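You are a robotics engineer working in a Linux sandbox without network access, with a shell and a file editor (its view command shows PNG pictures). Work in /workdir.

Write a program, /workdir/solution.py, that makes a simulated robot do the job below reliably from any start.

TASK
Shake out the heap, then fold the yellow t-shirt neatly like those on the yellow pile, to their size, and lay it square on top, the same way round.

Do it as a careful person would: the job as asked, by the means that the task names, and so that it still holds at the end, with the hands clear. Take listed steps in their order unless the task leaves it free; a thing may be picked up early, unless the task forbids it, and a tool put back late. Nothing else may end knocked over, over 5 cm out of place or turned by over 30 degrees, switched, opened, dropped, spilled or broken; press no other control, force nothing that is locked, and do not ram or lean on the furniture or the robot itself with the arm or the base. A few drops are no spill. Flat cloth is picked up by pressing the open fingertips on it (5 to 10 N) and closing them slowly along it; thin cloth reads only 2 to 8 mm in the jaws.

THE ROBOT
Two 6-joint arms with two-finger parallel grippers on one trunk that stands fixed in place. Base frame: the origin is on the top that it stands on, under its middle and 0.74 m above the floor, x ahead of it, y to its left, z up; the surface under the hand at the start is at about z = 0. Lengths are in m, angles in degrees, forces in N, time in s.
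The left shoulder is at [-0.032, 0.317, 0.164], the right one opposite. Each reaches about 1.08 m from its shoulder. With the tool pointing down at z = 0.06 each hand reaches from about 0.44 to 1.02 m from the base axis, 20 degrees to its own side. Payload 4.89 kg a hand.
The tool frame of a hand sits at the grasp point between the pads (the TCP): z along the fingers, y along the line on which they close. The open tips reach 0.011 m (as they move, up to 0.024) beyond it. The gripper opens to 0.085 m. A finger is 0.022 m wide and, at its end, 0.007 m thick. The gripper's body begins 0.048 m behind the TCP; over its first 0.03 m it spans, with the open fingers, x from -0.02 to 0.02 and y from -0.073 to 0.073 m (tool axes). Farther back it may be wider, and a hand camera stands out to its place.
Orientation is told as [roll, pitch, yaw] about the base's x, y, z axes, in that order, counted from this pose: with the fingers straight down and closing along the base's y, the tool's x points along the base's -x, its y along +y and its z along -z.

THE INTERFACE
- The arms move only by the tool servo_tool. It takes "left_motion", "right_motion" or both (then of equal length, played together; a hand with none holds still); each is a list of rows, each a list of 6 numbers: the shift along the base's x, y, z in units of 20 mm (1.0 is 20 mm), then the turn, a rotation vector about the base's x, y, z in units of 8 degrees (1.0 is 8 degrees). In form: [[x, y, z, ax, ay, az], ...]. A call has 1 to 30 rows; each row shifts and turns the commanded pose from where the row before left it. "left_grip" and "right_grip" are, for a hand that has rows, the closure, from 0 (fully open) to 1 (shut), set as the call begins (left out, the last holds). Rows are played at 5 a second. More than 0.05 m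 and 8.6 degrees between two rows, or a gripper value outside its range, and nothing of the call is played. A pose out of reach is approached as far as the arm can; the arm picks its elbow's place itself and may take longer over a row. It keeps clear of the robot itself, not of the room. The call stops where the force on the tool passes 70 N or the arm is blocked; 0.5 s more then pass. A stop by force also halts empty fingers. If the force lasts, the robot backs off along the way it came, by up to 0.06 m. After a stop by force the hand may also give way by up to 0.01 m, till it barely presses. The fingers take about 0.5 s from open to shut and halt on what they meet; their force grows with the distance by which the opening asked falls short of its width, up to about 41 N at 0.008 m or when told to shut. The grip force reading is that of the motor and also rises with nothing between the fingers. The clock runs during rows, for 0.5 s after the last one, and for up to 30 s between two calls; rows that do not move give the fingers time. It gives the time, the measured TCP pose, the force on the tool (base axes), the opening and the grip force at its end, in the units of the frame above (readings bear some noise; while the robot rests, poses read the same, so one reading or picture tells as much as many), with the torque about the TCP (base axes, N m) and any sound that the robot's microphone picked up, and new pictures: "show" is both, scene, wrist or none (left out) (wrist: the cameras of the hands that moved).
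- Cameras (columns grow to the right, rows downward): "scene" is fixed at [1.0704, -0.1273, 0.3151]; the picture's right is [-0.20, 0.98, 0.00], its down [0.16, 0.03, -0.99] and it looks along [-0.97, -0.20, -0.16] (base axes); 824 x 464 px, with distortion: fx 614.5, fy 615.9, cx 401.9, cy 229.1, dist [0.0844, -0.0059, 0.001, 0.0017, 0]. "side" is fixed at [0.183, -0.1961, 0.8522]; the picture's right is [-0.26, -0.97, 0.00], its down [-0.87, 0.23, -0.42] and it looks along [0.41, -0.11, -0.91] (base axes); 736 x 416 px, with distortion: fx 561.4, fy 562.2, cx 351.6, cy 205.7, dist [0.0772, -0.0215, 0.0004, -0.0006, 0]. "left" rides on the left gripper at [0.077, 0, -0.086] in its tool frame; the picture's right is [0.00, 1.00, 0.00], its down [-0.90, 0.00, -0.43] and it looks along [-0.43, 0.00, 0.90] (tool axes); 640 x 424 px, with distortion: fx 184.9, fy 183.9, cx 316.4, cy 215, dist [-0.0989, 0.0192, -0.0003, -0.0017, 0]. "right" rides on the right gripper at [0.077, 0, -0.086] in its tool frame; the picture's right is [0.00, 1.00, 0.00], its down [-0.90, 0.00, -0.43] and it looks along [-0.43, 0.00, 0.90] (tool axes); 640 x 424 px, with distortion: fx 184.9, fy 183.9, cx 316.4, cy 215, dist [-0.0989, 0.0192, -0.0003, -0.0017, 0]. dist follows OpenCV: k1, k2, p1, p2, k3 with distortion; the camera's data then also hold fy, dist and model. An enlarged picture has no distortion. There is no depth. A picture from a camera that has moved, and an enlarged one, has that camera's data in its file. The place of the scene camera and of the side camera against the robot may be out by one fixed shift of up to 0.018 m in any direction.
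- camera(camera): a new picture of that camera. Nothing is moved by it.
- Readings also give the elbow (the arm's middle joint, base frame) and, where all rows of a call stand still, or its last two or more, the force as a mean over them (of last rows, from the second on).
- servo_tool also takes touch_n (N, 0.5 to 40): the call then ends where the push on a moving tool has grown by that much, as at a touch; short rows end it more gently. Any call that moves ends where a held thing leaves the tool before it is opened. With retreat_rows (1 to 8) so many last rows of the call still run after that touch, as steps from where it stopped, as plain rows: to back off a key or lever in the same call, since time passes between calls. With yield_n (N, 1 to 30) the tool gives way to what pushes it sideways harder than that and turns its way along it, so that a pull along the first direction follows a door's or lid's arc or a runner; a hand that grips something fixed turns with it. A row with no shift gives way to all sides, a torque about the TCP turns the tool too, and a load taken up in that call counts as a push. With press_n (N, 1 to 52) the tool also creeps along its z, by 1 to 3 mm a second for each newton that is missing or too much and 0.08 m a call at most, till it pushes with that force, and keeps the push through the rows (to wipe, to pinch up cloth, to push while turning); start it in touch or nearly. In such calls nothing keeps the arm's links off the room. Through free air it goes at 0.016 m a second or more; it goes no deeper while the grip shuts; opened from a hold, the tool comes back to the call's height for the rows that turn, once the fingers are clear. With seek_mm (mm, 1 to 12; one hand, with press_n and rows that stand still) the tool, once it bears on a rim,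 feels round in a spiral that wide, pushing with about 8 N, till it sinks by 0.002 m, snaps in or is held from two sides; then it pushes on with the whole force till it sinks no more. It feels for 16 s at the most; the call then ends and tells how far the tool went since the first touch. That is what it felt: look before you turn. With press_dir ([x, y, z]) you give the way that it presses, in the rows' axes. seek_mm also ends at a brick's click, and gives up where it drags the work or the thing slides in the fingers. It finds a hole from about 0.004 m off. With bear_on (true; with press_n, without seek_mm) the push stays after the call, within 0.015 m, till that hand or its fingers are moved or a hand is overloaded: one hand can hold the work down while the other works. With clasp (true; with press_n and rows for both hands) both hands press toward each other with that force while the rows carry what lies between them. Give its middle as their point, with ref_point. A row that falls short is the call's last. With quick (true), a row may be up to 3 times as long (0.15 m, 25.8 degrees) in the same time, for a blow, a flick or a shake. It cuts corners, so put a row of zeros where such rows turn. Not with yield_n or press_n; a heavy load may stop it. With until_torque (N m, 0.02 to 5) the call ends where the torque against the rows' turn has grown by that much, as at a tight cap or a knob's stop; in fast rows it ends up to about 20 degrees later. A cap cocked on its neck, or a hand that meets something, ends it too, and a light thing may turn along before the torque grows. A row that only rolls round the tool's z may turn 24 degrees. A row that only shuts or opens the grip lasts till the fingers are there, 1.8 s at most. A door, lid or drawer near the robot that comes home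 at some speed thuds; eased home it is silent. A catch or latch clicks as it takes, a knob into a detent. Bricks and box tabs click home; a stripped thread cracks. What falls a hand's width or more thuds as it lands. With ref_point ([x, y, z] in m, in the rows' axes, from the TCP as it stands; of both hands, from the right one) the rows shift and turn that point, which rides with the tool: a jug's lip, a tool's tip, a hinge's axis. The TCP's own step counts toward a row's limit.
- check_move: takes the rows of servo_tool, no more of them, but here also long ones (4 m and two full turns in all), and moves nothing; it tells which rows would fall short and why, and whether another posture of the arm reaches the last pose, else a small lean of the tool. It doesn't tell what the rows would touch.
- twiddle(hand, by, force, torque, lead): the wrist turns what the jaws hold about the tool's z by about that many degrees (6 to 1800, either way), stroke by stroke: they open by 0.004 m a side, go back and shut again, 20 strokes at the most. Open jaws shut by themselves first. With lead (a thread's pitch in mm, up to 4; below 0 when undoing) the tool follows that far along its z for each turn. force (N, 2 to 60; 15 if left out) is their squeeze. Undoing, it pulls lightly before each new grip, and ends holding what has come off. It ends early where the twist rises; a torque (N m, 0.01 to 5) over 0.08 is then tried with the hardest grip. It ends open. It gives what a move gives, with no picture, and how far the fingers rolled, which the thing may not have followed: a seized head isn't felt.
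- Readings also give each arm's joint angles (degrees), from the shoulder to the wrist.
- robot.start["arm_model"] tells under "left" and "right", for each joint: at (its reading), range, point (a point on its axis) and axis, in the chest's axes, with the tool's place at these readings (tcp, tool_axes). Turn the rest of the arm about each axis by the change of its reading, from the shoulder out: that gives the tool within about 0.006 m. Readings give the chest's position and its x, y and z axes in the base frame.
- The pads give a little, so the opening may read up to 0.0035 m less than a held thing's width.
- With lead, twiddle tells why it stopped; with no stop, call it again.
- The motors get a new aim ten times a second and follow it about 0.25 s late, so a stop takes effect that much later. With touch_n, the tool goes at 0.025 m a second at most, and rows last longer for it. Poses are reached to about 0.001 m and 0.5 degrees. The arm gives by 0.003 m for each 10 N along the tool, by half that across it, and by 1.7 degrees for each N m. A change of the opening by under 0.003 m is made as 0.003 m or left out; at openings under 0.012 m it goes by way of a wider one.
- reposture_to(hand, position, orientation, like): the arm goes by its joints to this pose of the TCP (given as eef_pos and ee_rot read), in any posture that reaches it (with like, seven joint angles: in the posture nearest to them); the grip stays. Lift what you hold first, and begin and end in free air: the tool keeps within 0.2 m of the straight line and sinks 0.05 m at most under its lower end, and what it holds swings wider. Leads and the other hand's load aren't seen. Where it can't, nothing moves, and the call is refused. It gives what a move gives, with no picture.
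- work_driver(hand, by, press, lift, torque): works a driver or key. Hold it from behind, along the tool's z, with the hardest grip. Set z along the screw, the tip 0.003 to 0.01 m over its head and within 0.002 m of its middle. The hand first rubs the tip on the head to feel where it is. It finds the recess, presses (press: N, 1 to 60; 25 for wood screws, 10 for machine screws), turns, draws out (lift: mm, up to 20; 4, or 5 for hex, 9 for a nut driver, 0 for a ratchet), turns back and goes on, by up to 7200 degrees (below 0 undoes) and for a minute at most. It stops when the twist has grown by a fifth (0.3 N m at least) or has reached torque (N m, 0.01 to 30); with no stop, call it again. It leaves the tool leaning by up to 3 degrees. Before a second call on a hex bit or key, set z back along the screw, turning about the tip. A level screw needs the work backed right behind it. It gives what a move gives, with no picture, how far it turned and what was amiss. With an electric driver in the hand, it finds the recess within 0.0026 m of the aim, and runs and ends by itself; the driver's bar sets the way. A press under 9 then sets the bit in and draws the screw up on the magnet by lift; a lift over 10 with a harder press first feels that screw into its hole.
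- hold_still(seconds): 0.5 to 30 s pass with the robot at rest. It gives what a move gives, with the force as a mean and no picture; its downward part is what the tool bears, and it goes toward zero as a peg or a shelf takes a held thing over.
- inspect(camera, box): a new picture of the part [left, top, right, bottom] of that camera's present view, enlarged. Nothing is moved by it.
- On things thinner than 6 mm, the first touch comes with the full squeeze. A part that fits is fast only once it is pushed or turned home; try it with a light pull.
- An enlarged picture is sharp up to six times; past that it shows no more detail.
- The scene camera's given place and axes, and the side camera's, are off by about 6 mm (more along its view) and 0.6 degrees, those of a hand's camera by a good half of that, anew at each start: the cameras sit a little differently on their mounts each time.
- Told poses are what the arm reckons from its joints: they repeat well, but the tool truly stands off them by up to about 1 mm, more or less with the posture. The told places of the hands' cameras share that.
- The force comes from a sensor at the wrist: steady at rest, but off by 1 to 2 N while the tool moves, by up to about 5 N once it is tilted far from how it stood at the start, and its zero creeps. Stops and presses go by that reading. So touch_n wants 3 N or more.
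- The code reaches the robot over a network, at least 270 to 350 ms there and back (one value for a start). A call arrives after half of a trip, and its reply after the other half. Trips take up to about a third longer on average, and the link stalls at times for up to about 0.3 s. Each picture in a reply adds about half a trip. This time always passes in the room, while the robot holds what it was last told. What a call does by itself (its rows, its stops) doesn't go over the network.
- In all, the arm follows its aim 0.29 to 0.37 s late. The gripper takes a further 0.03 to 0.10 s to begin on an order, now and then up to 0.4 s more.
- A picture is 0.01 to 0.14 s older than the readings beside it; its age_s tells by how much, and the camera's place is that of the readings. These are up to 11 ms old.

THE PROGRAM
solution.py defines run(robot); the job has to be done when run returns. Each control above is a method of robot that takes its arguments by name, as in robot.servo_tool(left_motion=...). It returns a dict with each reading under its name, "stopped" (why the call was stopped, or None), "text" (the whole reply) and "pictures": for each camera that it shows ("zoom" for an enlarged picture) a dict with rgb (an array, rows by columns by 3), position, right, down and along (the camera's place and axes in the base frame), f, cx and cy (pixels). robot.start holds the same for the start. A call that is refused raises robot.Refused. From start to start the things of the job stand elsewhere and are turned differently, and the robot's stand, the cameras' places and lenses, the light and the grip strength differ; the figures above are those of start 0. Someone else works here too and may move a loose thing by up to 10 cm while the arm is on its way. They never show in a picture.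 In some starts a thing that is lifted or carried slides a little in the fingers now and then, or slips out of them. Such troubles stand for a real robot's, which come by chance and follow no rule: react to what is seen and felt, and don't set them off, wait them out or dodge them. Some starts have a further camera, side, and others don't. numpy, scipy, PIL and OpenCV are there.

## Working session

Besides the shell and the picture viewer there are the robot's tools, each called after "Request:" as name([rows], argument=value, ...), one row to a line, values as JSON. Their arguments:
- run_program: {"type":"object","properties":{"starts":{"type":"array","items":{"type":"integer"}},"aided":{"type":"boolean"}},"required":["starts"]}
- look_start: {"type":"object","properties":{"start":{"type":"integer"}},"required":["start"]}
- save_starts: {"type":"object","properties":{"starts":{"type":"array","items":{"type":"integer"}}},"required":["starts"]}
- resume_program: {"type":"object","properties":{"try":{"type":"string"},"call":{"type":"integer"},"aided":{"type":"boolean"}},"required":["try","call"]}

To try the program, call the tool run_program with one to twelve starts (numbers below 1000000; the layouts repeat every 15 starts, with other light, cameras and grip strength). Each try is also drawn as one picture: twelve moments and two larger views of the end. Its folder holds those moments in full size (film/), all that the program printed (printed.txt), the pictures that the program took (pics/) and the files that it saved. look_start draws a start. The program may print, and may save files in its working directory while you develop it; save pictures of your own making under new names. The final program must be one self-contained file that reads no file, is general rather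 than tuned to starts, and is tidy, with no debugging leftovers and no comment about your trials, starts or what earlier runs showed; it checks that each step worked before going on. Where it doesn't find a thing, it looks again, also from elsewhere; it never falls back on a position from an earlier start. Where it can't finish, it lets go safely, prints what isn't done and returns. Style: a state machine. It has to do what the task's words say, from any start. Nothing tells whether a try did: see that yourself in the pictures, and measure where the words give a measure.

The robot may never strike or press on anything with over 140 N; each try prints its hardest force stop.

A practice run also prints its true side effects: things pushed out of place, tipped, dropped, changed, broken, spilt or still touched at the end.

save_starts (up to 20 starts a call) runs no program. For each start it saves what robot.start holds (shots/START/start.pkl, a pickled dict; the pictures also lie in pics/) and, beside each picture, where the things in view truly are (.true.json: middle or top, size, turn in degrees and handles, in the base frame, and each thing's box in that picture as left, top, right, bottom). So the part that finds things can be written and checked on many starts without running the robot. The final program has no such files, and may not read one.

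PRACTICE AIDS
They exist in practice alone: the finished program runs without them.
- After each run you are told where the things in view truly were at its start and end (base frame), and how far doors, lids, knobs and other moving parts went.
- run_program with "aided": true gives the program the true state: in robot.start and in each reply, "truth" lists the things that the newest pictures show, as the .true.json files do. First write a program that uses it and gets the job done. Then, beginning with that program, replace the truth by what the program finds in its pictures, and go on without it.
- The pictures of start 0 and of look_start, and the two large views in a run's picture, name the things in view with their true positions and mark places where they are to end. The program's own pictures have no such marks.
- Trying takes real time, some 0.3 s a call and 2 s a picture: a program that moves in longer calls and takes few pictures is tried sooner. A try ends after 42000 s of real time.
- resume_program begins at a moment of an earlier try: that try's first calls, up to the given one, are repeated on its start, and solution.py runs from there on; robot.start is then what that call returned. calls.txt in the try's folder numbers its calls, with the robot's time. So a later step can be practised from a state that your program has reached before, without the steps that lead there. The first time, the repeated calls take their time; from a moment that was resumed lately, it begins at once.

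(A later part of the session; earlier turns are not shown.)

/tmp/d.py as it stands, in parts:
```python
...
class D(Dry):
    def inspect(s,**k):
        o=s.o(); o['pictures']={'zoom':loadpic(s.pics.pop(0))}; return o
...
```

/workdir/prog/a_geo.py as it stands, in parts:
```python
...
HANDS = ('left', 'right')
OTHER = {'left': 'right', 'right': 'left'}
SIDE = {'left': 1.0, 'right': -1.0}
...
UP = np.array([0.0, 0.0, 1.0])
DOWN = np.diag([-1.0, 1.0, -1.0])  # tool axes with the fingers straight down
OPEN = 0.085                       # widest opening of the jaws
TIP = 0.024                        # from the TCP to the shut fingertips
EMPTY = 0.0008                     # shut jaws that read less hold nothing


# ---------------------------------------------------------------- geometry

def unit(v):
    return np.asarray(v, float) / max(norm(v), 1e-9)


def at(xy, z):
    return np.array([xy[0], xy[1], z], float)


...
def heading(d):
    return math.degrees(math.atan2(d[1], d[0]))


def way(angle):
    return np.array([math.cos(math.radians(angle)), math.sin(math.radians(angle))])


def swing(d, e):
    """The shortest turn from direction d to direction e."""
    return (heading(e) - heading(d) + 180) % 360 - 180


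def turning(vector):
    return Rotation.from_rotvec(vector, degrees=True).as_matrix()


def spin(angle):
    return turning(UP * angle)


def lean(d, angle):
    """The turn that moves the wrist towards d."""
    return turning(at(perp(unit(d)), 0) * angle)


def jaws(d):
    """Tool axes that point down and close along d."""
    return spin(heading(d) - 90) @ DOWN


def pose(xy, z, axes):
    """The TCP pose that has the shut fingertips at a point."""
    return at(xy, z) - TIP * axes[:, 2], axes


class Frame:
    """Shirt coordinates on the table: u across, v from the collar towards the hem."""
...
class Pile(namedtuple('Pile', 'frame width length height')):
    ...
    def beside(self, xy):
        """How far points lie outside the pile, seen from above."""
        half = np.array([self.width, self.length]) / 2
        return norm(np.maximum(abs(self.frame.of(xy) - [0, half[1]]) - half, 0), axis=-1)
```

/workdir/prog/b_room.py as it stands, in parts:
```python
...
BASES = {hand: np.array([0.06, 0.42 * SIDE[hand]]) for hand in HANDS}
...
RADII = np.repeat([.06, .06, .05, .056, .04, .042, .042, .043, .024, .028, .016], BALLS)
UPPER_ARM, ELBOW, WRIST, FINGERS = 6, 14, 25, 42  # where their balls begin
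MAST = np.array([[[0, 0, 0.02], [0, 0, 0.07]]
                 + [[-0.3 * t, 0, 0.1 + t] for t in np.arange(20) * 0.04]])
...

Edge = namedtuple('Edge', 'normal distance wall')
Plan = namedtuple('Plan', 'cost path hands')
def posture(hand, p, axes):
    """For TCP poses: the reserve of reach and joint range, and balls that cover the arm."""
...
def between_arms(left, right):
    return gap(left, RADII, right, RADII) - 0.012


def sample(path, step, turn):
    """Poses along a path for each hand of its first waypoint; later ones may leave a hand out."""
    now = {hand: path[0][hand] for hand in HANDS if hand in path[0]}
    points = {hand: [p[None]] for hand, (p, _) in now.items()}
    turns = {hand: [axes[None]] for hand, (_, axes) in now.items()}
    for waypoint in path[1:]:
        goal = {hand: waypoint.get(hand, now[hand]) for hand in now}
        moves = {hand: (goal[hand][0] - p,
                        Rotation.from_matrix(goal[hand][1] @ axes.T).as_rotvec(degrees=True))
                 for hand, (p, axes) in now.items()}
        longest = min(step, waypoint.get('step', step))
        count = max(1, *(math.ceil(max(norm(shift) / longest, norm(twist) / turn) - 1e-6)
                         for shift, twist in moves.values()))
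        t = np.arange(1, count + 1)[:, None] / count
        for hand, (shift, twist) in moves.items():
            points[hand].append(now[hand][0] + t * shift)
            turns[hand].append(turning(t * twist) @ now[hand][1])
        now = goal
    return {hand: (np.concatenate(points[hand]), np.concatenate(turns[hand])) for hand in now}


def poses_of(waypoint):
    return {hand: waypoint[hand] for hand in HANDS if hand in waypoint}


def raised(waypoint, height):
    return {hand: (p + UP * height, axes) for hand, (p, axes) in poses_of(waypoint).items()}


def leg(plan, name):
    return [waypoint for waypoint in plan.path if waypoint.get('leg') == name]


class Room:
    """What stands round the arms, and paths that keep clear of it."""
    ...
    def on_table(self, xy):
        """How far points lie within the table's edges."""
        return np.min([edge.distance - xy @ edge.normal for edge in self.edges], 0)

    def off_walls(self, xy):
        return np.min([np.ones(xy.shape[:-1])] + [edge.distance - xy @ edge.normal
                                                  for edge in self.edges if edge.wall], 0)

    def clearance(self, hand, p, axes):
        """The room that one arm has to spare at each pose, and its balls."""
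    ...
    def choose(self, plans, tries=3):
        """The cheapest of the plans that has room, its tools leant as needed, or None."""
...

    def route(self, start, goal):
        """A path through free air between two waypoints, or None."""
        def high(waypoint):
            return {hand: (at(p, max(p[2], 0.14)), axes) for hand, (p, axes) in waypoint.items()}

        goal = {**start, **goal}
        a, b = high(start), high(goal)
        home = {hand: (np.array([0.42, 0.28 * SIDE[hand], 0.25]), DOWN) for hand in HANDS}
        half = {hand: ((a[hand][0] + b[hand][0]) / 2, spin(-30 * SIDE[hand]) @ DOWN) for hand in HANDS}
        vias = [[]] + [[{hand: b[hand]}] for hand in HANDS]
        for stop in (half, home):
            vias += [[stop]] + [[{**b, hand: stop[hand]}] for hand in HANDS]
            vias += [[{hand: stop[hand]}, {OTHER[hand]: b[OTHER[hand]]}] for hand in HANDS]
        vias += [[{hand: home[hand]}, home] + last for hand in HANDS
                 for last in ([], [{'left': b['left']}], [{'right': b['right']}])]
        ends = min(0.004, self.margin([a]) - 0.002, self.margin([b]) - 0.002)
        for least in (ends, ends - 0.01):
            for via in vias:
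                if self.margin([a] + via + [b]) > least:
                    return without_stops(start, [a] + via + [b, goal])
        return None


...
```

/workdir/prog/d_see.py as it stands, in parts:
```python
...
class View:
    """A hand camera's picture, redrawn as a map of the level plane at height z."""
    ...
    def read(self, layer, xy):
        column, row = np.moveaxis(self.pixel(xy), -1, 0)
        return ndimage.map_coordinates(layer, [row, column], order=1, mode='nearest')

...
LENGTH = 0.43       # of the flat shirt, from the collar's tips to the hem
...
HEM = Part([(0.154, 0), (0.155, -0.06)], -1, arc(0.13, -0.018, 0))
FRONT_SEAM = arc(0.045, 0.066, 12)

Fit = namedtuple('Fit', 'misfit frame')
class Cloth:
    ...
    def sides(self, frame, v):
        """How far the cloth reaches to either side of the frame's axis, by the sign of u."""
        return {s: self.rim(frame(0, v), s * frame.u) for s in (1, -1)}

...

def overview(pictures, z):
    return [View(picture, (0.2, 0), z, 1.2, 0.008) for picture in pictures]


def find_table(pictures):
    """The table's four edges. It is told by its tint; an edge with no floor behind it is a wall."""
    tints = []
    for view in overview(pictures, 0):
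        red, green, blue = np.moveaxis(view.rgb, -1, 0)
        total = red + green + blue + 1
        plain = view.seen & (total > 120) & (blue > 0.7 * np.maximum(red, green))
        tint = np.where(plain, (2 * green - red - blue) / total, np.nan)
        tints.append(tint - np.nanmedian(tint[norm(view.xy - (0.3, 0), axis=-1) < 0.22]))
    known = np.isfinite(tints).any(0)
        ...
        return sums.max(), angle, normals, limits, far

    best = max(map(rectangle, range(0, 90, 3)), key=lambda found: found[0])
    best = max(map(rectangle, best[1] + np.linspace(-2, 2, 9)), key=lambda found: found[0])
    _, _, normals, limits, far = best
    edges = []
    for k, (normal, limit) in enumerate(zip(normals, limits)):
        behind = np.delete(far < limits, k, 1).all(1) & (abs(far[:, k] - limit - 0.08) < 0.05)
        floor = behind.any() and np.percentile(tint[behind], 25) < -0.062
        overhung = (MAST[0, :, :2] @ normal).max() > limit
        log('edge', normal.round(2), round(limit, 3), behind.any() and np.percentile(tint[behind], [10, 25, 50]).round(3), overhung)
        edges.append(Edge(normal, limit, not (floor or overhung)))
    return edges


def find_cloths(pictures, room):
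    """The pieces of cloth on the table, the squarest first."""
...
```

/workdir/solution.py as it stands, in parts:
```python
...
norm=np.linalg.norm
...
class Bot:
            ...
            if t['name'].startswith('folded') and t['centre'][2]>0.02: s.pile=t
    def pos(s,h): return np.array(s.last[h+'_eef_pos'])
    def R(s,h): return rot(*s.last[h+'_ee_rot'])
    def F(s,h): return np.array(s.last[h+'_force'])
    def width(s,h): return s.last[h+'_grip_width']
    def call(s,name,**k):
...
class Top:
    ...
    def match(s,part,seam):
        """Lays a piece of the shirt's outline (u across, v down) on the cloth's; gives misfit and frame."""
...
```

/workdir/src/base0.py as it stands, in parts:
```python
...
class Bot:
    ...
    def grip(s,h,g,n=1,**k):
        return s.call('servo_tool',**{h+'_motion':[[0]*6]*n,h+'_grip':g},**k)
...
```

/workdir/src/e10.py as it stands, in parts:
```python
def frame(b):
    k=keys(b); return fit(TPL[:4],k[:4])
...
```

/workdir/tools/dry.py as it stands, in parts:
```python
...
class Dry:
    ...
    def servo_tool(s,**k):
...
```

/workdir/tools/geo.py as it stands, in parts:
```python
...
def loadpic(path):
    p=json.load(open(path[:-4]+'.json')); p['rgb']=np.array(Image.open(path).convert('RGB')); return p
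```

View /workdir/view/o.png

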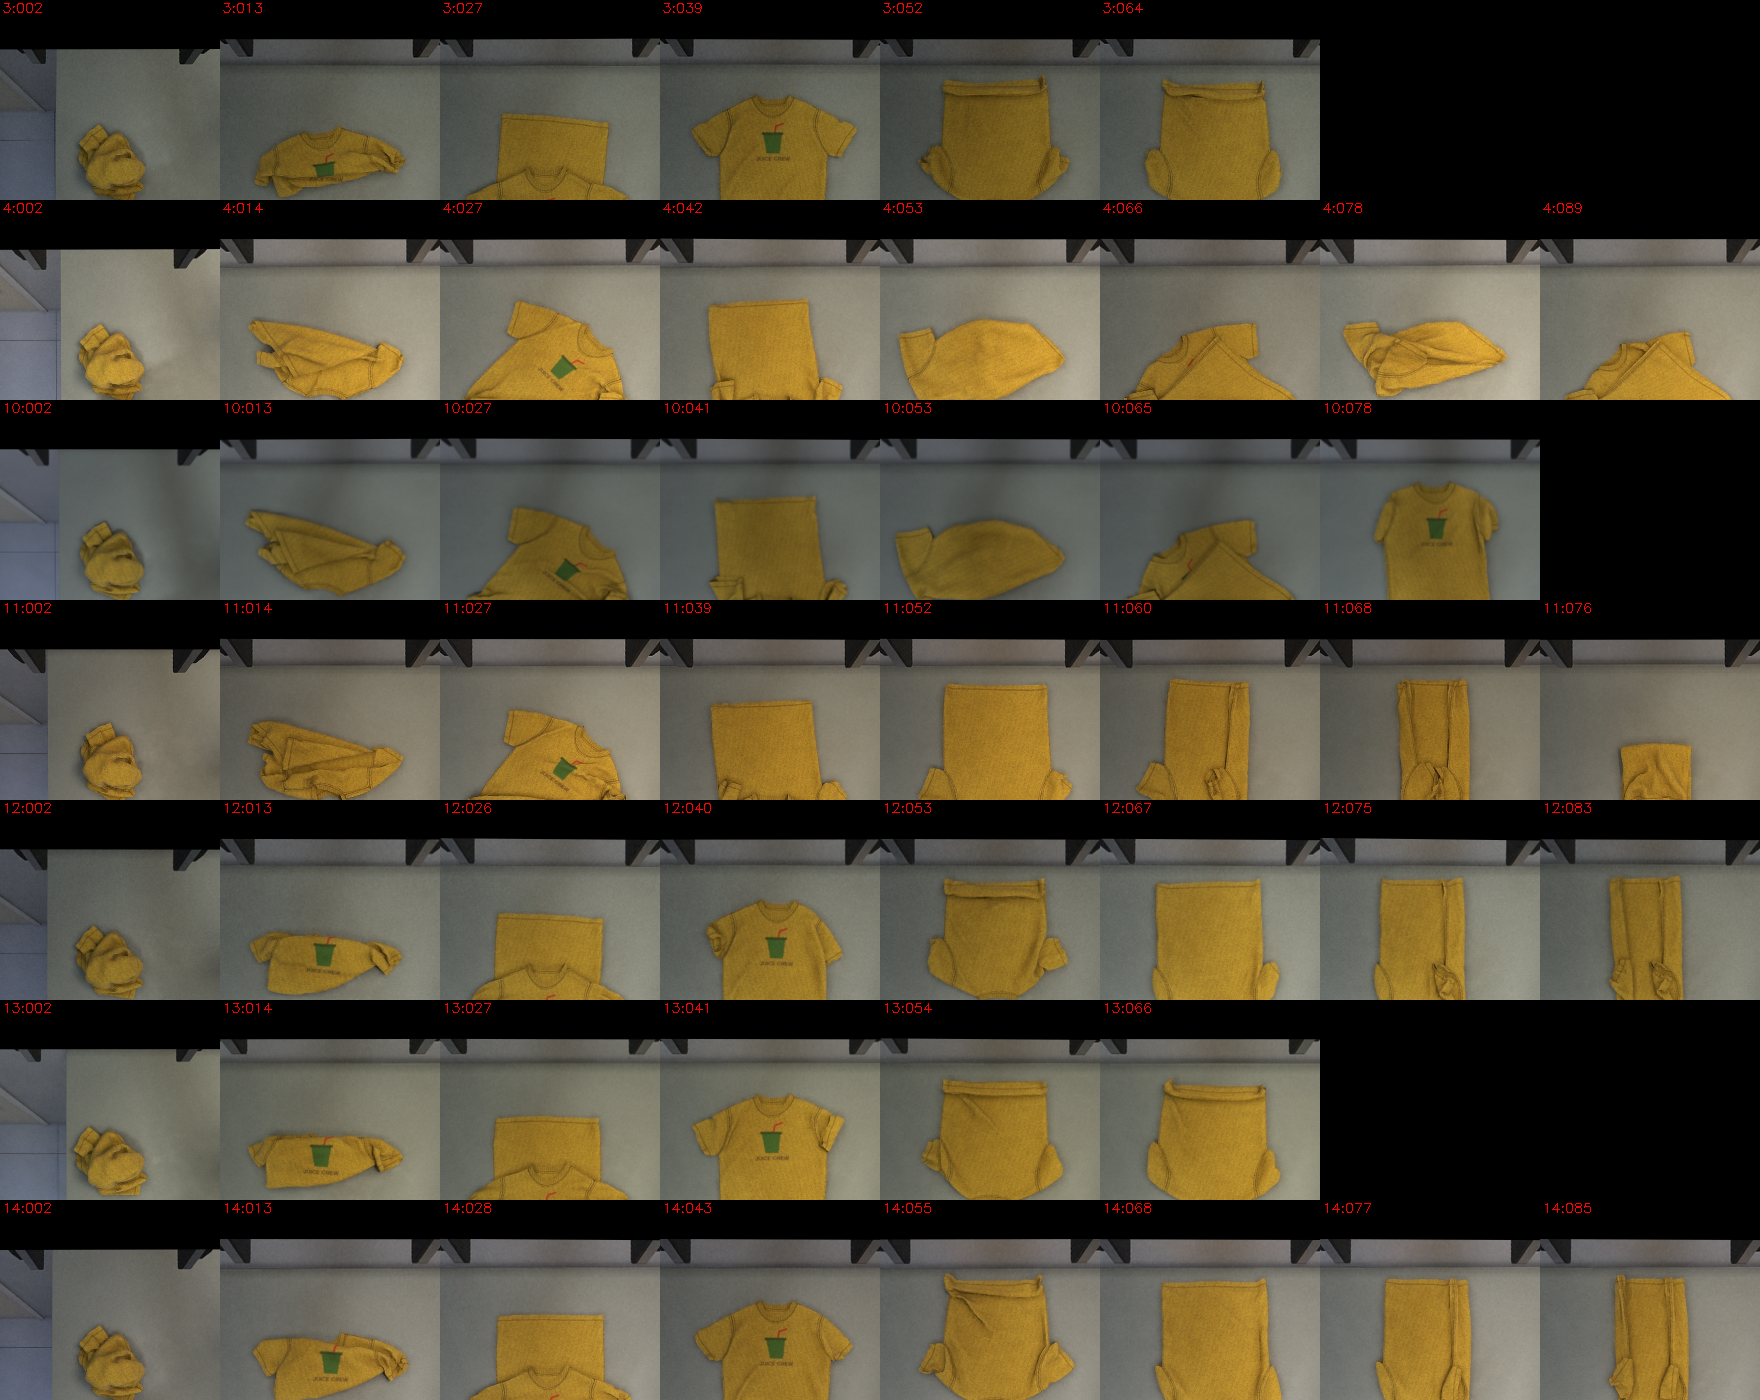

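```bash
cd /workdir; cat > prog/c_arms.py <<'EOF'
# ---------------------------------------------------------------- moving

ROW = np.array([0.02] * 3 + [8.0] * 3)  # the units of a row
ZOOM = [130, 10, 502, 256]              # the part of a hand's picture above its fingers


class Trouble(Exception):
    """A step did not go as planned."""


class Arms:
    """The two arms: where they have been told to be, and the moves that handle cloth."""

    def __init__(self, robot, room):
        self.robot, self.room, self.last = robot, room, robot.start
        self.aim = self.poses()
        self.plan = None  # the plan of the cloth that is being held

    def poses(self):
        return {hand: (np.array(self.last[hand + '_eef_pos']), Rotation.from_euler(
            'xyz', self.last[hand + '_ee_rot'], degrees=True).as_matrix() @ DOWN) for hand in HANDS}

    def force(self, hand):
        return np.array(self.last[hand + '_force'])

    def width(self, hand):
        return self.last[hand + '_grip_width']

    def call(self, rows, grip, **options):
        """One call of rows, each a shift and a turn, with the jaws' openings by hand."""
        aim = dict(self.aim)
        for hand in rows:
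            options[hand + '_motion'] = (rows[hand] / ROW).tolist()
            if hand in grip:
                options[hand + '_grip'] = 1 - grip[hand] / OPEN
            for row in rows[hand]:
                aim[hand] = (aim[hand][0] + row[:3], turning(row[3:]) @ aim[hand][1])
        self.last = self.robot.servo_tool(**options)
        log_call(self.last)
        self.aim = self.poses()
        if self.last['stopped']:
            if 'touch_n' not in options:
                raise Trouble(self.last['stopped'])
            return
        for hand, (p, axes) in aim.items():
            now, force = self.aim[hand][0], self.force(hand)
            if hand in rows and 'press_n' in options:
                self.aim[hand] = (now - UP * 0.0003 * force[2], axes)
            elif norm(p - now) > 0.015 or norm(axes - self.aim[hand][1]) > 0.15:
                raise Trouble(f'the {hand} arm fell short')
            elif norm(p - now) < 0.004 or norm(force) > 2.5:
                self.aim[hand] = (p, axes)

    def go(self, path, grip=(), **options):
        """Plays a path from where the hands are."""
        start = {hand: self.aim[hand] for hand in HANDS
                 if hand in grip or any(hand in waypoint for waypoint in path)}
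        rows = {hand: np.c_[np.diff(p, axis=0), Rotation.from_matrix(
            axes[1:] @ axes[:-1].transpose(0, 2, 1)).as_rotvec(degrees=True)]
            for hand, (p, axes) in sample([start] + (path or [{}]), 0.049, 8.5).items()}
        count = max(map(len, rows.values()), default=0)
        for first in range(0, count, 30):
            self.call({hand: rows[hand][first:first + 30] for hand in rows}, grip,
                      **(options if first + 30 >= count else {}))

    def shift(self, hands, shifts, grip=(), **options):
        self.call(dict.fromkeys(hands, np.c_[shifts, np.zeros((len(shifts), 3))]), grip, **options)

    def travel(self, goal, grip=(), then=(), **options):
        """Goes through free air to a waypoint, and from there along a path."""
        path = self.room.route(self.aim, goal)
        if path is None:
            raise Trouble('no free way')
        self.go(path + list(then), grip, **options)

    def pinch(self, plan, width, force=7):
        """Presses the open fingertips on the cloth at the start of a plan and shuts them."""
        if not plan:
            raise Trouble('no room for the arms')
        hands, start = plan.hands, poses_of(plan.path[0])
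        shorter = np.interp(width, [0.02, 0.047, 0.065], [0.0002, 0.003, 0.0065])
        touching = {hand: (p + shorter * axes[:, 2] + UP * (abs(axes[2, :2]) @ (0.011, width / 2)),
                           axes) for hand, (p, axes) in start.items() if hand in hands}
        self.travel({**start, **raised(touching, 0.05)}, dict.fromkeys(hands, width),
                    [raised(touching, 0.008), raised(touching, -0.0012)])
        self.plan = plan
        for _ in range(5):
            if all(3 < self.force(hand)[2] < 14 for hand in hands):
                break
            self.shift(hands, np.zeros((3, 3)), press_n=force, press_dir=[0, 0, -1])
        self.shift(hands, np.zeros((1, 3)), dict.fromkeys(hands, 0), press_n=force, press_dir=[0, 0, -1])
        self.check_hold()

    def check_hold(self):
        if not all(EMPTY < self.width(hand) < THICK for hand in self.plan.hands):
            raise Trouble('the cloth is not in the fingers')

    def follow(self, name, **options):
        """Takes the cloth along one leg of its plan."""
        self.go(leg(self.plan, name), **options)
        self.check_hold()

    def shake(self, d, strokes):
        stroke = at(d, 0)
        self.shift(self.plan.hands, [stroke / 2] + [-stroke, stroke] * (strokes - 1)
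                   + [-stroke, stroke / 2], quick=True)
        self.check_hold()

    def stretch(self, most):
        """Pulls the hands apart until the cloth is taut; the rest of the plan keeps that width."""
        span = self.aim['left'][0] - self.aim['right'][0]
        row = np.r_[0.005 * unit(span), 0, 0, 0]
        self.call({hand: np.tile(row * SIDE[hand], (round(most / 0.01), 1)) for hand in HANDS}, (),
                  touch_n=3.5)
        self.check_hold()
        more = (norm(self.aim['left'][0] - self.aim['right'][0]) - norm(span) - 0.012) / 2
        for waypoint in leg(self.plan, 'lay'):
            for hand in HANDS:
                p, axes = waypoint[hand]
                waypoint[hand] = (p + more * SIDE[hand] * unit(span), axes)

    def release(self):
        """Opens the jaws and draws them off the cloth."""
        hands, self.plan = self.plan.hands, None
        back = {hand: (p - 0.018 * axes[:, 2], axes) for hand, (p, axes) in self.aim.items()
                if hand in hands}
        clear = {hand: (p - 0.017 * axes[:, 2] + 0.025 * UP, axes) for hand, (p, axes) in back.items()}
        self.go([{}, {}, back, clear], dict.fromkeys(hands, 0.032))

    def put_back(self):
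        """Takes held cloth back the way it came, and lets go of it."""
        if not self.plan:
            return
        path = self.plan.path
        reached = np.argmin([sum(norm(p - self.aim[hand][0]) for hand, (p, _) in poses_of(w).items())
                             for w in path])
        try:
            if reached:
                self.go(path[reached:0:-1] + [{**raised(path[0], 0.012), 'step': 0.02}])
        finally:
            self.release()

    def look(self, xy, height, targets):
        """An enlarged picture from above a point, with no arm in the way to the targets."""
        hand, goal = self.room.lookout(self.aim, xy, height, targets)
        self.travel(goal, {hand: OPEN})
        log_call(None)
        return self.robot.inspect(camera=hand, box=ZOOM)['pictures']['zoom']
EOF
cat > prog/e_plans.py <<'EOF'
# ---------------------------------------------------------------- plans
# A plan is made from stops: where the fingertips are to be, and how the tools are turned there.

Stop = namedtuple('Stop', 'leg points z turn step', defaults=(np.eye(3), 0.049))
Hold = namedtuple('Hold', 'u v drop')  # where to pinch a part of the shirt, and how much then hangs

BY_HEM = Hold(0.141, -0.016, 0.41)
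BY_SHOULDERS = Hold(0.127, 0.054, 0.375)
SILHOUETTE = np.array([(side * u, v) for side in (1, -1) for u, v in [
    (0.053, 0), (0.138, 0.045), (0.2, 0.08), (0.25, 0.115), (0.2, 0.2), (0.16, 0.32), (0.16, LENGTH)]])


def plans_for(room, closing, stops, cost=0.0):
    """Every way for the hands to pinch the first stop's points and take them along the others."""
    for hands in itertools.permutations(HANDS, len(closing)):
        if any(unit(stop.points[0] - stop.points[-1])[1] * SIDE[hands[0]] < -0.6 for stop in stops):
            continue
        for signs in itertools.product((1, -1), repeat=len(hands)):
            grips = [jaws(sign * d) for sign, d in zip(signs, closing)]
            path = [{'leg': stop.leg, 'step': stop.step,
                     **{hand: pose(xy, z, stop.turn @ axes) for hand, xy, z, axes
                        in zip(hands, stop.points, np.broadcast_to(stop.z, 2), grips)}}
                    for stop in stops]
            yield Plan(cost + 0.001 * sum(norm(axes - DOWN) for axes in grips), room.parked(path), hands)


def plan_shake(room, point, closing, z, site):
    """One hand lifts the cloth by a point, and lays it down as a line across the site."""
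    turn = spin((swing(closing, site.u) + 90) % 180 - 90)
    start, end = site(-0.26, 0.22), site(0.2, 0.22)
    high = max(0.2, 0.53 - room.pile.beside(point))
    return room.choose(plans_for(room, [closing], [
        Stop('pinch', [point], z), Stop('lift', [point], high), Stop('lift', [start], 0.53, turn),
        Stop('lay', [start], 0.45, turn), Stop('lay', [end], 0.01, turn)]))


def plan_hang(room, points, closing, drop, end, d, across, slack=0.02):
    """Both hands lift the cloth, turn it until the first point lies towards across, and draw it
    along d onto the table."""
    span, middle = points[0] - points[1], np.mean(points, 0)
    angle = swing(span, across)

    def stop(name, xy, z, part=1.0):
        turn = spin(angle * part)
        half = turn[:2, :2] @ unit(span) * (norm(span) - slack) / 2
        return Stop(name, [xy + half, xy - half], z, turn)

    top, start = end - d * drop / 2, end - d * (drop + 0.03)
    return room.choose(plans_for(room, closing, [
        Stop('pinch', points, 0.003), stop('lift', middle, 0.1, 0),
        stop('lift', (middle + top) / 2, drop * 0.7, 0.5), stop('lift', top, drop + 0.04),
        stop('lay', start, drop + 0.03), stop('lay', start, drop),
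        stop('lay', end - 0.03 * d, 0.025), stop('lay', end, 0.008)]))


def plan_flatten(room, hold, frame, face_up, site):
    """Hangs the shirt from its hem or its shoulders, and lays it face down on the site."""
    side = -1 if face_up else 1
    points = [frame(side * hold.u, hold.v), frame(-side * hold.u, hold.v)]
    end, d = (site(0, LENGTH - 0.022), site.v) if hold is BY_HEM else (site(0, hold.v), -site.v)
    return plan_hang(room, points, [frame.u] * 2, hold.drop, end, d, site.u)


def plan_fold(room, points, goals, z, tilt, land):
    """Takes points over to their goals in an arc, the tools leaning into it."""
    points, goals = np.array(points), np.array(goals)
    d, radius = unit(goals[0] - points[0]), norm(goals - points, axis=1) / 2
    arc = [(0, z, 0), (0.1, z + 0.012 + 0.35 * radius, 0), (0.5, land + 0.008 + 0.8 * radius, 0.3),
           (0.875, land + 0.01 + 0.3 * radius, 0.8), (1, land, 1)]
    return room.choose(plans_for(room, [d] * len(points), [
        Stop('fold' if t else 'pinch', points + t * (goals - points), height, lean(d, tilt * part), 0.03)
        for t, height, part in arc]))


def plan_side(room, frame, side, marks):
    """Folds one side in; a mark gives v, the u that is pinched and the u that the fold passes."""
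    return plan_fold(room, [frame(side * u, v) for v, u, _ in marks],
                     [frame(side * (2 * crease - u), v) for v, u, crease in marks], 0.003, 35, 0.012)


def plan_half(room, frame, length, sides):
    """Lays the hem of the folded strip over its shoulders."""
    u = np.array([sides[1] - 0.022, 0.022 - sides[-1]])
    v = length - 0.013
    goal = 2 * room.pile.length + 0.045 - v
    return plan_fold(room, frame(u, v), frame(u - u.mean(), goal), 0.006, 25, 0.02)


def plan_stack(room, frame, length, u, v, scoop):
    """Lifts the folded shirt by its shoulders and lays it, turned over, on the pile.

    The tools lean outwards by scoop for the pinch, so that one finger gets under all the layers.
    """
    pile, drop = room.pile, length - v
    d, angle = -pile.frame.v, swing(frame.v, -pile.frame.v)
    top, shoulders = pile.height, (pile.length - length) / 2 + v - 0.007

    def taken(name, ahead, z, tilt=0.0, step=0.03):
        return Stop(name, frame(u, v + ahead), z, lean(frame.v, tilt), step)

    def laid(name, back, z, tilt, step):
        return Stop(name, pile.frame(-u, shoulders + back), top + z, lean(d, tilt) @ spin(angle), step)

    return room.choose([plan for cost, first, last in ((0, 0, 50), (0.002, 45, 50), (0.01, 0, 20))
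                        for plan in plans_for(room, [frame.v] * 2, [
        taken('pinch', 0, 0.002, -scoop), taken('raise', 0.01, 0.045, step=0.02),
        taken('raise', 0.11, 0.09), taken('carry', 0.8 * drop, drop + 0.02),
        taken('carry', 0.8 * drop, top + drop + 0.06, step=0.049),
        laid('carry', drop + 0.005, drop + 0.05, first, 0.03),
        laid('lay', drop + 0.005, drop + 0.005, first, 0.012),
        laid('lay', 0.04, 0.06, max(first, 0.8 * last), 0.025),
        laid('lay', 0, 0.025, last, 0.012)], cost)], 4)


def sites_at(room, angle):
    """Places where the flat shirt, hem towards an angle, lies clear of all else, with their cost."""
    middles = np.mgrid[0.1:0.8:0.01, -0.6:0.6:0.01].reshape(2, -1).T
    origins = middles - way(angle) * LENGTH / 2
    xy = origins[:, None] + Frame((0, 0), way(angle))(*SILHOUETTE.T)
    posts = np.min([norm(xy - post, axis=-1) for post in [(0, 0), *BASES.values()]], 0)
    spare = np.min([room.on_table(xy) - 0.02, room.pile.beside(xy) - 0.025, posts - 0.1,
                    3 * (room.off_walls(xy) - np.where(SILHOUETTE[:, 1] > 0.4, 0.07, 0.04))], (0, 2))
    costs = 0.1 * norm(middles - (0.5, 0), axis=1) + 0.3 * np.maximum(0.03 - spare, 0)
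    costs[spare < 0] = np.inf
    for _ in range(3):
        best = costs.argmin()
        if np.isfinite(costs[best]):
            yield costs[best], Frame(origins[best], way(angle))
        costs[norm(middles - middles[best], axis=1) < 0.07] = np.inf


def rehearse(room, site):
    """The cost of flattening, folding and stacking from a site; infinite where there is no room."""
    pile, total = room.pile, 0.0
    half = pile.width / 2
    marks = [(0.125, 0.22, half), (LENGTH - 0.02, 0.14, half)]
    for make in (lambda: plan_half(room, site, LENGTH, {1: half, -1: half}),
                 lambda: plan_side(room, site, 1, marks),
                 lambda: plan_side(room, site, -1, marks),
                 lambda: plan_flatten(room, BY_HEM, Frame(site(0, LENGTH - 0.05), site.v), False, site),
                 lambda: plan_stack(room, site, pile.length, np.array([1, -1]) * (half - 0.02), 0.04, 10)):
        plan = make()
        log('  rehearse', plan and round(plan.cost, 4))
        if not plan:
            return math.inf
        total += plan.cost
    return total


def choose_site(room):
    """Where to fold: the collar is to point the other way from the pile's, as stacking flips it."""
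    wanted = heading(-room.pile.frame.v)
    sites = sorted(((cost + 0.0002 * abs(turn), site) for turn in range(-90, 91, 10)
                    for cost, site in sites_at(room, wanted + turn)), key=lambda found: found[0])
    rated = []
    for cost, site in sites[:24]:
        log('site', round(cost, 4), site.o.round(3), round(heading(site.v)))
        cost += rehearse(room, site)
        if cost < math.inf:
            rated.append((cost, site))
        if len(rated) == 2:
            break
    if not rated:
        raise Trouble('no room to fold the shirt')
    return min(rated, key=lambda found: found[0])[1]
EOF
python - <<'EOF'
import re
s=open('prog/a_geo.py').read()
s=s.replace("EMPTY = 0.0008                     # shut jaws that read less hold nothing\n","EMPTY = 0.0008                     # shut jaws that read less hold nothing\nTHICK = 0.016                      # and those that read more hold more than a pinch of cloth\n")
open('prog/a_geo.py','w').write(s)
s=open('prog/b_room.py').read()
s=s.replace('''Edge = namedtuple(''','''PARKS = [(0.42, 0.3), (0.42, 0.48), (0.42, 0.1), (0.35, 0.68), (0.2, 0.8), (0.5, -0.1)]  # of the left hand
LENS = np.array([0.077, 0, -0.086])  # a hand's camera in its tool frame

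Edge = namedtuple(''')
s=s.replace('''    def route(self, start, goal):''','''    def parks(self, hand):
        """Poses where an idle hand has room to wait, and its arm's balls at each."""
        p = np.array([(x, y * SIDE[hand], 0.28) for x, y in PARKS])
        spare, balls = self.clearance(hand, p, np.tile(DOWN, (len(p), 1, 1)))
        return [((p[i], DOWN), balls[i]) for i in np.nonzero(spare >= min(0.01, spare.max()))[0]]

    def parked(self, path):
        """The path, with a place out of the way for a hand that it leaves idle."""
        for hand in set(HANDS) - set(path[0]):
            busy = posture(OTHER[hand], *sample(path, 0.06, 20)[OTHER[hand]])[1]
            park, _ = max(self.parks(hand),
                          key=lambda park: min(between_arms(busy, park[1][None]).min(), 0.06))
            path = [{**path[0], hand: park}] + path[1:]
        return path

    def lookout(self, now, xy, height, targets):
        """A hand and a waypoint from which its camera looks down on the targets past both arms."""
        options = []
        for hand, yaw, shift in itertools.product(
                HANDS, (0, 45, -45), [(0, 0)] + [0.12 * way(a) for a in range(0, 360, 60)]):
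            eye = at(xy - 0.15 * height * way(yaw) + shift, height)
            axes = Rotation.align_vectors([at(xy, 0) - eye], [at(0.15 * way(yaw), -1)])[0].as_matrix()
            axes = axes @ spin(yaw) @ DOWN
            p = eye - axes @ LENS
            spare, own = self.clearance(hand, p[None], axes[None])
            for park, other in self.parks(OTHER[hand]) if spare[0] > 0.005 else ():
                clear = min(sight(eye, targets, own[0, :WRIST]), sight(eye, targets, other), 0)
                cost = (norm(shift) + 0.002 * abs(yaw) - 10 * clear + 0.02 * norm(p - now[hand][0])
                        + 0.02 * norm(park[0] - now[OTHER[hand]][0]))
                if between_arms(own, other[None])[0] > 0.01:
                    options.append((cost, hand, {hand: (p, axes), OTHER[hand]: park}))
        if not options:
            raise Trouble('no place to look from')
        return min(options, key=lambda option: option[0])[1:]

    def route(self, start, goal):''')
s=s.replace('''def sample(path''','''def sight(eye, targets, balls):
    """The least gap between the lines of sight to the targets and the first balls of an arm."""
    rays = (targets - eye)[:, None]
    t = np.clip(((balls - eye) * rays).sum(2) / (rays * rays).sum(2), 0, 1)
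    return (norm(eye + t[..., None] * rays - balls, axis=2) - RADII[:len(balls)]).min()


def sample(path''')
open('prog/b_room.py','w').write(s)
s=open('prog/c_arms.py').read()
t='''class Trouble(Exception):
    """A step did not go as planned."""


'''
s=s.replace(t,''); open('prog/c_arms.py','w').write(s)
s=open('prog/a_geo.py').read()
s=s.replace("# ---------------------------------------------------------------- geometry\n",t+"# ---------------------------------------------------------------- geometry\n"); open('prog/a_geo.py','w').write(s)
s=open('prog/d_see.py').read()
s=s.replace("FRONT_SEAM = arc(0.045, 0.066, 12)\n","")
s=s.replace('''def find_table(pictures):
    """The table's four edges. It is told by its tint; an edge with no floor behind it is a wall."""''','''def find_table(pictures, poses):
    """The table's four edges, told by its tint.

    An edge counts as a wall unless the floor shows behind it or the robot reaches over it.
    """
    robot = np.concatenate([MAST[0]] + [posture(hand, p[None], axes[None])[1][0]
                                        for hand, (p, axes) in poses.items()])''')
s=s.replace("< -0.062","< -0.051").replace("overhung = (MAST[0, :, :2] @ normal).max() > limit","overhung = (robot[:, :2] @ normal).max() > limit")
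open('prog/d_see.py','w').write(s)
EOF
cat > tools/build.py <<'EOF'
import sys,re
dev='dev' in sys.argv
parts=[open(f'/workdir/prog/{n}.py').read().rstrip('\n') for n in ('a_geo','b_room','c_arms','d_see','e_plans','f_job') if __import__('os').path.exists(f'/workdir/prog/{n}.py')]
s='\n\n\n'.join(parts)+'\n'
if dev: s+=open('/workdir/prog/z_dev.py').read()
else: s=''.join(l for l in s.splitlines(True) if not re.match(r'\s*log(_call)?\(',l))
open(sys.argv[sys.argv.index('-o')+1] if '-o' in sys.argv else '/workdir/solution.py','w').write(s)
EOF
cat > prog/z_dev.py <<'EOF'


LOG = open('log.txt', 'w')
CALLS = [0]


def log(*a):
    print(*[np.round(x, 4).tolist() if isinstance(x, (np.ndarray, np.floating, float)) else x for x in a], file=LOG, flush=True)


def log_call(L):
    CALLS[0] += 1
    if L is None:
        return log(f'#{CALLS[0]} inspect')
    f = lambda h: f"{h[0]}={np.round(L[h+'_eef_pos'],3).tolist()} {np.round(L[h+'_ee_rot']).astype(int).tolist()} w={L[h+'_grip_width']} F={np.round(L[h+'_force']).astype(int).tolist()}"
    log(f"#{CALLS[0]} t={L['clock']} {(L.get('stopped') or '')[:90]} {f('left')} {f('right')}".replace(', ', ','))
    if 'reach' in L['text'] or 'short' in L['text']:
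        log('   TEXT', L['text'][:400])
EOF
cat > /tmp/s3.py <<'EOF'
import sys,glob,re,time,os,pickle;sys.path.insert(0,'tools')
from geo import loadpic
os.system('python tools/build.py dev -o /tmp/sol.py'); exec(open('/tmp/sol.py').read())
def log(*a): out.append(a)
rooms={}
for d in sorted(glob.glob('runs/01[67]_*')):
    out=[]; t=time.time(); n=int(d.split('start')[1])
    fs=[f for f in sorted(glob.glob(f'{d}/pics/*.png')) if 'zoom' not in f and not f.split('/')[-1].startswith('000')][:4]
    pics=[loadpic(f) for f in fs]; room=Room(); room.edges=find_table(pics,{h:(np.array([0.42,0.26*SIDE[h],0.42]),DOWN) for h in HANDS})
    cl=find_cloths(pics,room)
    print(n,n%15,' | '.join(f"{heading(a[1]):.0f} {a[2]} {a[3] if a[3] is False or a[3] is np.False_ else a[3][1]} {int(a[4])} {'W' if e.wall else '-'}" for a,e in zip(out,room.edges)),[c.middle.round(2).tolist() for c in cl])
    rooms[n]=([tuple(e) for e in room.edges],[c.middle for c in cl])
pickle.dump(rooms,open('/tmp/rooms.pkl','wb'))
EOF
python /tmp/s3.py
```

```text
15 0 45 0.388 -0.06 1 - | 135 0.72 -0.03 0 W | -135 0.416 -0.03 0 W | -45 0.788 -0.046 0 W [[0.19, 0.1], [0.49, -0.44]]
16 1 2 0.748 False 0 W | 92 0.472 -0.057 0 - | -178 0.02 -0.056 1 - | -88 1.0 -0.039 0 W [[0.15, -0.22], [0.29, 0.34]]
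17 2 0 0.736 False 0 W | 90 0.496 -0.061 0 - | 180 0.048 -0.052 1 - | -90 0.992 -0.037 0 W [[0.12, -0.23], [0.26, 0.37]]
18 3 1 0.744 False 0 W | 91 0.544 -0.056 0 - | -179 0.044 -0.052 1 - | -89 0.936 -0.031 0 W [[0.13, -0.16], [0.28, 0.38]]
19 4 0 0.728 False 0 W | 90 0.544 -0.062 0 - | 180 0.04 -0.054 1 - | -90 0.944 -0.029 0 W [[0.16, -0.19], [0.27, 0.39]]
20 5 -1 0.736 False 0 W | 89 0.552 -0.049 0 W | 179 0.044 -0.044 1 - | -91 0.96 -0.026 0 W [[0.12, -0.18], [0.41, 0.43]]
21 6 1 0.736 False 0 W | 91 0.536 -0.07 0 - | -179 0.044 -0.06 1 - | -89 0.96 -0.05 0 W [[0.15, -0.18], [0.27, 0.37]]
22 7 -1 0.656 -0.027 0 W | 89 0.552 -0.063 0 - | 179 0.132 -0.063 1 - | -91 0.936 -0.029 0 W [[0.03, -0.17], [0.3, 0.41]]
23 8 1 0.736 False 0 W | 91 0.536 -0.06 0 - | -179 0.044 -0.048 1 - | -89 0.952 -0.028 0 W [[0.14, -0.18], [0.28, 0.36]]
24 9 0 0.728 False 0 W | 90 0.536 -0.068 0 - | 180 0.04 -0.051 1 - | -90 0.944 -0.04 0 W [[0.13, -0.18], [0.38, 0.41]]
25 10 1 0.736 False 0 W | 91 0.548 -0.058 0 - | -179 0.044 -0.049 1 - | -89 0.952 -0.033 0 W [[0.15, -0.18], [0.38, 0.4]]
26 11 0 0.736 False 0 W | 90 0.544 -0.063 0 - | 180 0.048 -0.054 1 - | -90 0.944 -0.038 0 W [[0.14, -0.18], [0.38, 0.36]]
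27 12 -1 0.74 False 0 W | 89 0.536 -0.066 0 - | 179 0.044 -0.05 1 - | -91 0.96 -0.036 0 W [[0.13, -0.2], [0.39, 0.35]]
28 13 0 0.728 False 0 W | 90 0.536 -0.06 0 - | 180 0.048 -0.048 1 - | -90 0.944 -0.035 0 W [[0.15, -0.18], [0.39, 0.42]]
29 14 0 0.728 False 0 W | 90 0.528 -0.058 0 - | 180 0.032 -0.053 1 - | -90 0.936 -0.029 0 W [[0.13, -0.17], [0.33, 0.35]]
30 0 45 0.392 -0.053 1 - | 135 0.704 -0.034 0 W | -135 0.404 -0.032 0 W | -45 0.792 -0.047 0 W [[0.19, 0.1], [0.49, -0.43]]
32 2 1 0.736 False 0 W | 91 0.492 -0.061 0 - | -179 0.044 -0.05 1 - | -89 1.004 -0.027 0 W [[0.12, -0.23], [0.26, 0.37]]
37 7 0 0.64 -0.03 0 W | 90 0.552 -0.061 0 - | 180 0.152 -0.056 1 - | -90 0.968 -0.029 0 W [[0.02, -0.17], [0.29, 0.42]]
45 0 45 0.392 -0.053 1 - | 135 0.72 -0.027 0 W | -135 0.412 -0.031 0 W | -45 0.792 -0.043 0 W [[0.19, 0.09], [0.49, -0.42]]
47 2 0 0.736 False 0 W | 90 0.488 -0.052 0 - | 180 0.04 -0.047 1 - | -90 1.008 -0.031 0 W [[0.12, -0.23], [0.26, 0.36]]
52 7 -1 0.648 -0.03 0 W | 89 0.552 -0.057 0 - | 179 0.148 -0.056 1 - | -91 0.952 -0.034 0 W [[0.03, -0.17], [0.3, 0.41]]
60 0 45 0.392 -0.054 1 - | 135 0.696 -0.028 0 W | -135 0.416 -0.03 0 W | -45 0.792 -0.043 0 W [[0.19, 0.1], [0.48, -0.42]]
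67 7 0 0.648 -0.031 0 W | 90 0.536 -0.063 0 - | 180 0.136 -0.056 1 - | -90 0.952 -0.031 0 W [[0.03, -0.18], [0.3, 0.41]]
75 0 45 0.392 -0.06 1 - | 135 0.696 -0.036 0 W | -135 0.404 -0.034 0 W | -45 0.792 -0.051 0 - [[0.19, 0.1], [0.49, -0.42]]
```

```bash
cd /workdir; python - <<'EOF'
import glob
from PIL import Image
import numpy as np
d='runs/017_start75'
fs=[f for f in sorted(glob.glob(f'{d}/pics/*.png')) if 'zoom' not in f and not f.split('/')[-1].startswith('000')][:4]
ims=[np.array(Image.open(f).convert('RGB')) for f in fs]
Image.fromarray(np.vstack([np.hstack(ims[:2]),np.hstack(ims[2:])])).save('view/o.png'); print(fs)
EOF
```

```text
['runs/017_start75/pics/001_left.png', 'runs/017_start75/pics/001_right.png', 'runs/017_start75/pics/002_left.png', 'runs/017_start75/pics/002_right.png']
```

View /workdir/view/o.png

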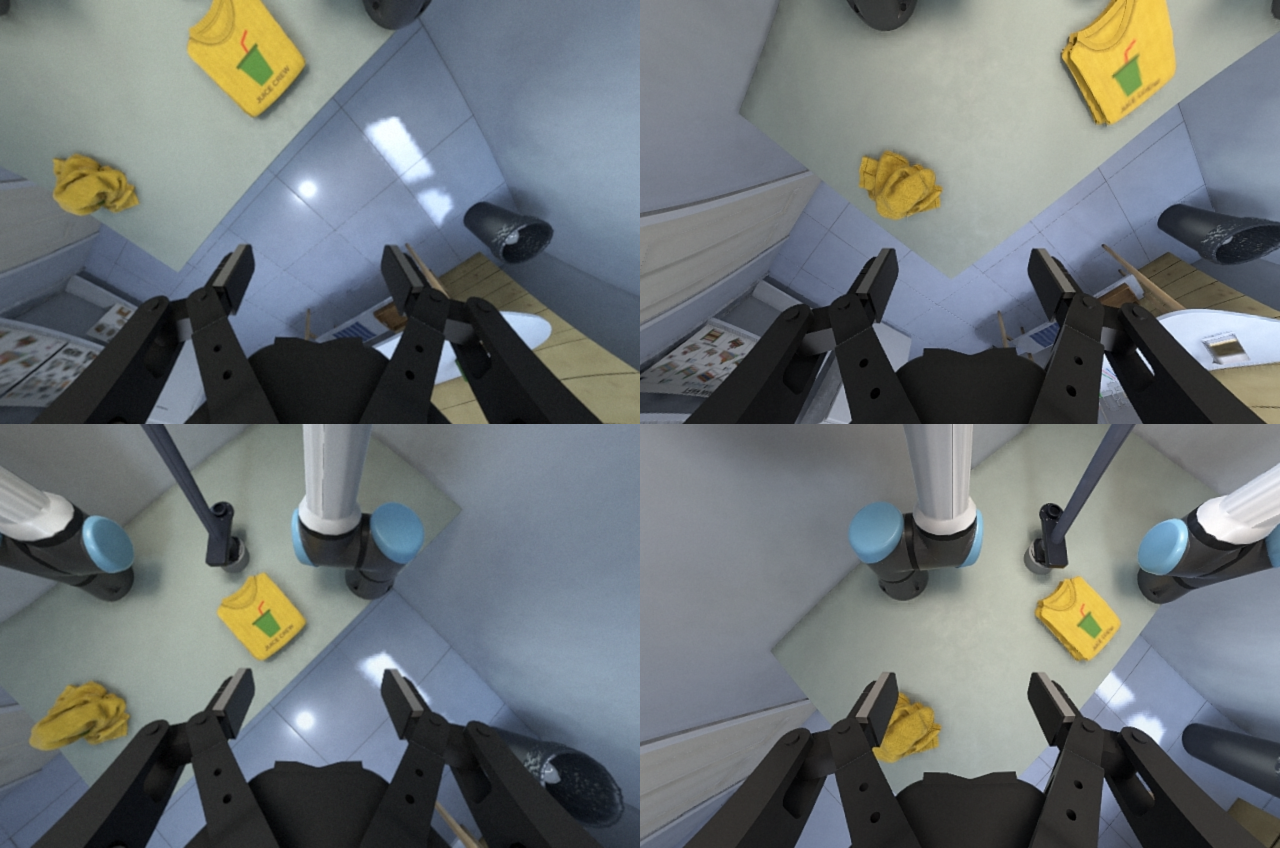

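```bash
cd /workdir; cat > /tmp/s4.py <<'EOF'
import sys,glob,re,time,os,pickle;sys.path.insert(0,'tools')
from geo import loadpic
exec(open('/tmp/sol.py').read())
rooms=pickle.load(open('/tmp/rooms.pkl','rb'))
def floor_agreement(pictures,edges):
    views=[View(p,(0.3,0),-0.74,2.4,0.015) for p in pictures]; maps=[]; cross=[]
    for v in views:
        s=np.log(v.rgb.sum(-1)+30); maps.append(np.clip(cv2.GaussianBlur(s,(0,0),1)-cv2.GaussianBlur(s,(0,0),3),-0.02,0.02))
        eye=np.asarray(v.picture['position']); xy=eye[:2]+(v.xy-eye[:2])*eye[2]/(eye[2]+0.74)
        far=np.stack([xy@n-d for n,d,_ in edges],-1)
        ok=ndimage.binary_erosion(v.seen,iterations=5)
        cross.append([ok&(far[...,k]>0.04)&(far[...,k]<0.45)&(np.delete(far,k,-1).max(-1)<0) for k in range(4)])
    out=[]
    for k in range(4):
        r=[]
        for i,j in itertools.combinations(range(len(views)),2):
            m=cross[i][k]&cross[j][k]
            if m.sum()>300: r.append(round(float(np.corrcoef(maps[i][m],maps[j][m])[0,1]),2))
        out.append(r)
    return out
for d in sorted(glob.glob('runs/01[67]_*')):
    n=int(d.split('start')[1])
    fs=[f for f in sorted(glob.glob(f'{d}/pics/*.png')) if 'zoom' not in f and not f.split('/')[-1].startswith('000')][:4]
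    print(n,n%15,floor_agreement([loadpic(f) for f in fs],rooms[n][0]))
EOF
python /tmp/s4.py
```

```text
15 0 [[0.84, 0.83, 0.65, 0.62, 0.79, 0.38], [0.07], [0.04], [-0.0]]
16 1 [[], [0.35, 0.6, 0.36, 0.14], [0.04], []]
17 2 [[], [0.3, 0.55, 0.3, -0.12], [0.05], []]
18 3 [[], [0.3, 0.63, 0.37, 0.08], [0.11], []]
19 4 [[], [0.39, 0.58, 0.47, 0.18], [0.04], []]
20 5 [[], [0.25, 0.61, 0.29, 0.19], [0.09], []]
21 6 [[], [0.29, 0.45, 0.37, 0.2], [0.1], []]
22 7 [[], [0.12, 0.41, -0.0, 0.02], [0.07], []]
23 8 [[], [0.29, 0.56, 0.53, 0.08], [0.04], []]
24 9 [[], [0.4, 0.54, 0.47, 0.11], [0.14], []]
25 10 [[], [0.31, 0.67, 0.29, 0.01], [0.05], []]
26 11 [[], [0.36, 0.66, 0.6, 0.2], [0.02], []]
27 12 [[], [0.28, 0.45, 0.66, -0.05], [0.08], []]
28 13 [[], [0.33, 0.72, 0.51, 0.17], [0.13], []]
29 14 [[], [0.35, 0.64, 0.46, 0.19], [0.02], []]
30 0 [[0.28, 0.7, 0.41, 0.59, 0.63, 0.17], [0.43], [0.0], [0.03]]
32 2 [[], [0.49, 0.7, 0.21, -0.03], [0.12], []]
37 7 [[], [0.27, 0.36, 0.3, 0.08], [0.04], []]
45 0 [[0.39, 0.48, 0.41, 0.49, 0.77, 0.28], [], [0.18, 0.02], [0.13]]
47 2 [[], [0.41, 0.7, 0.31, -0.02], [0.09], []]
52 7 [[], [0.23, 0.52, 0.3, 0.13], [0.05], []]
60 0 [[0.79, 0.82, 0.69, 0.64, 0.84, 0.39], [-0.02], [0.01], [-0.09]]
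67 7 [[], [0.18, 0.46, 0.39, 0.1], [0.03], []]
75 0 [[0.46, 0.77, 0.43, 0.66, 0.68, 0.26], [0.08], [0.05, -0.02], [0.02]]
```

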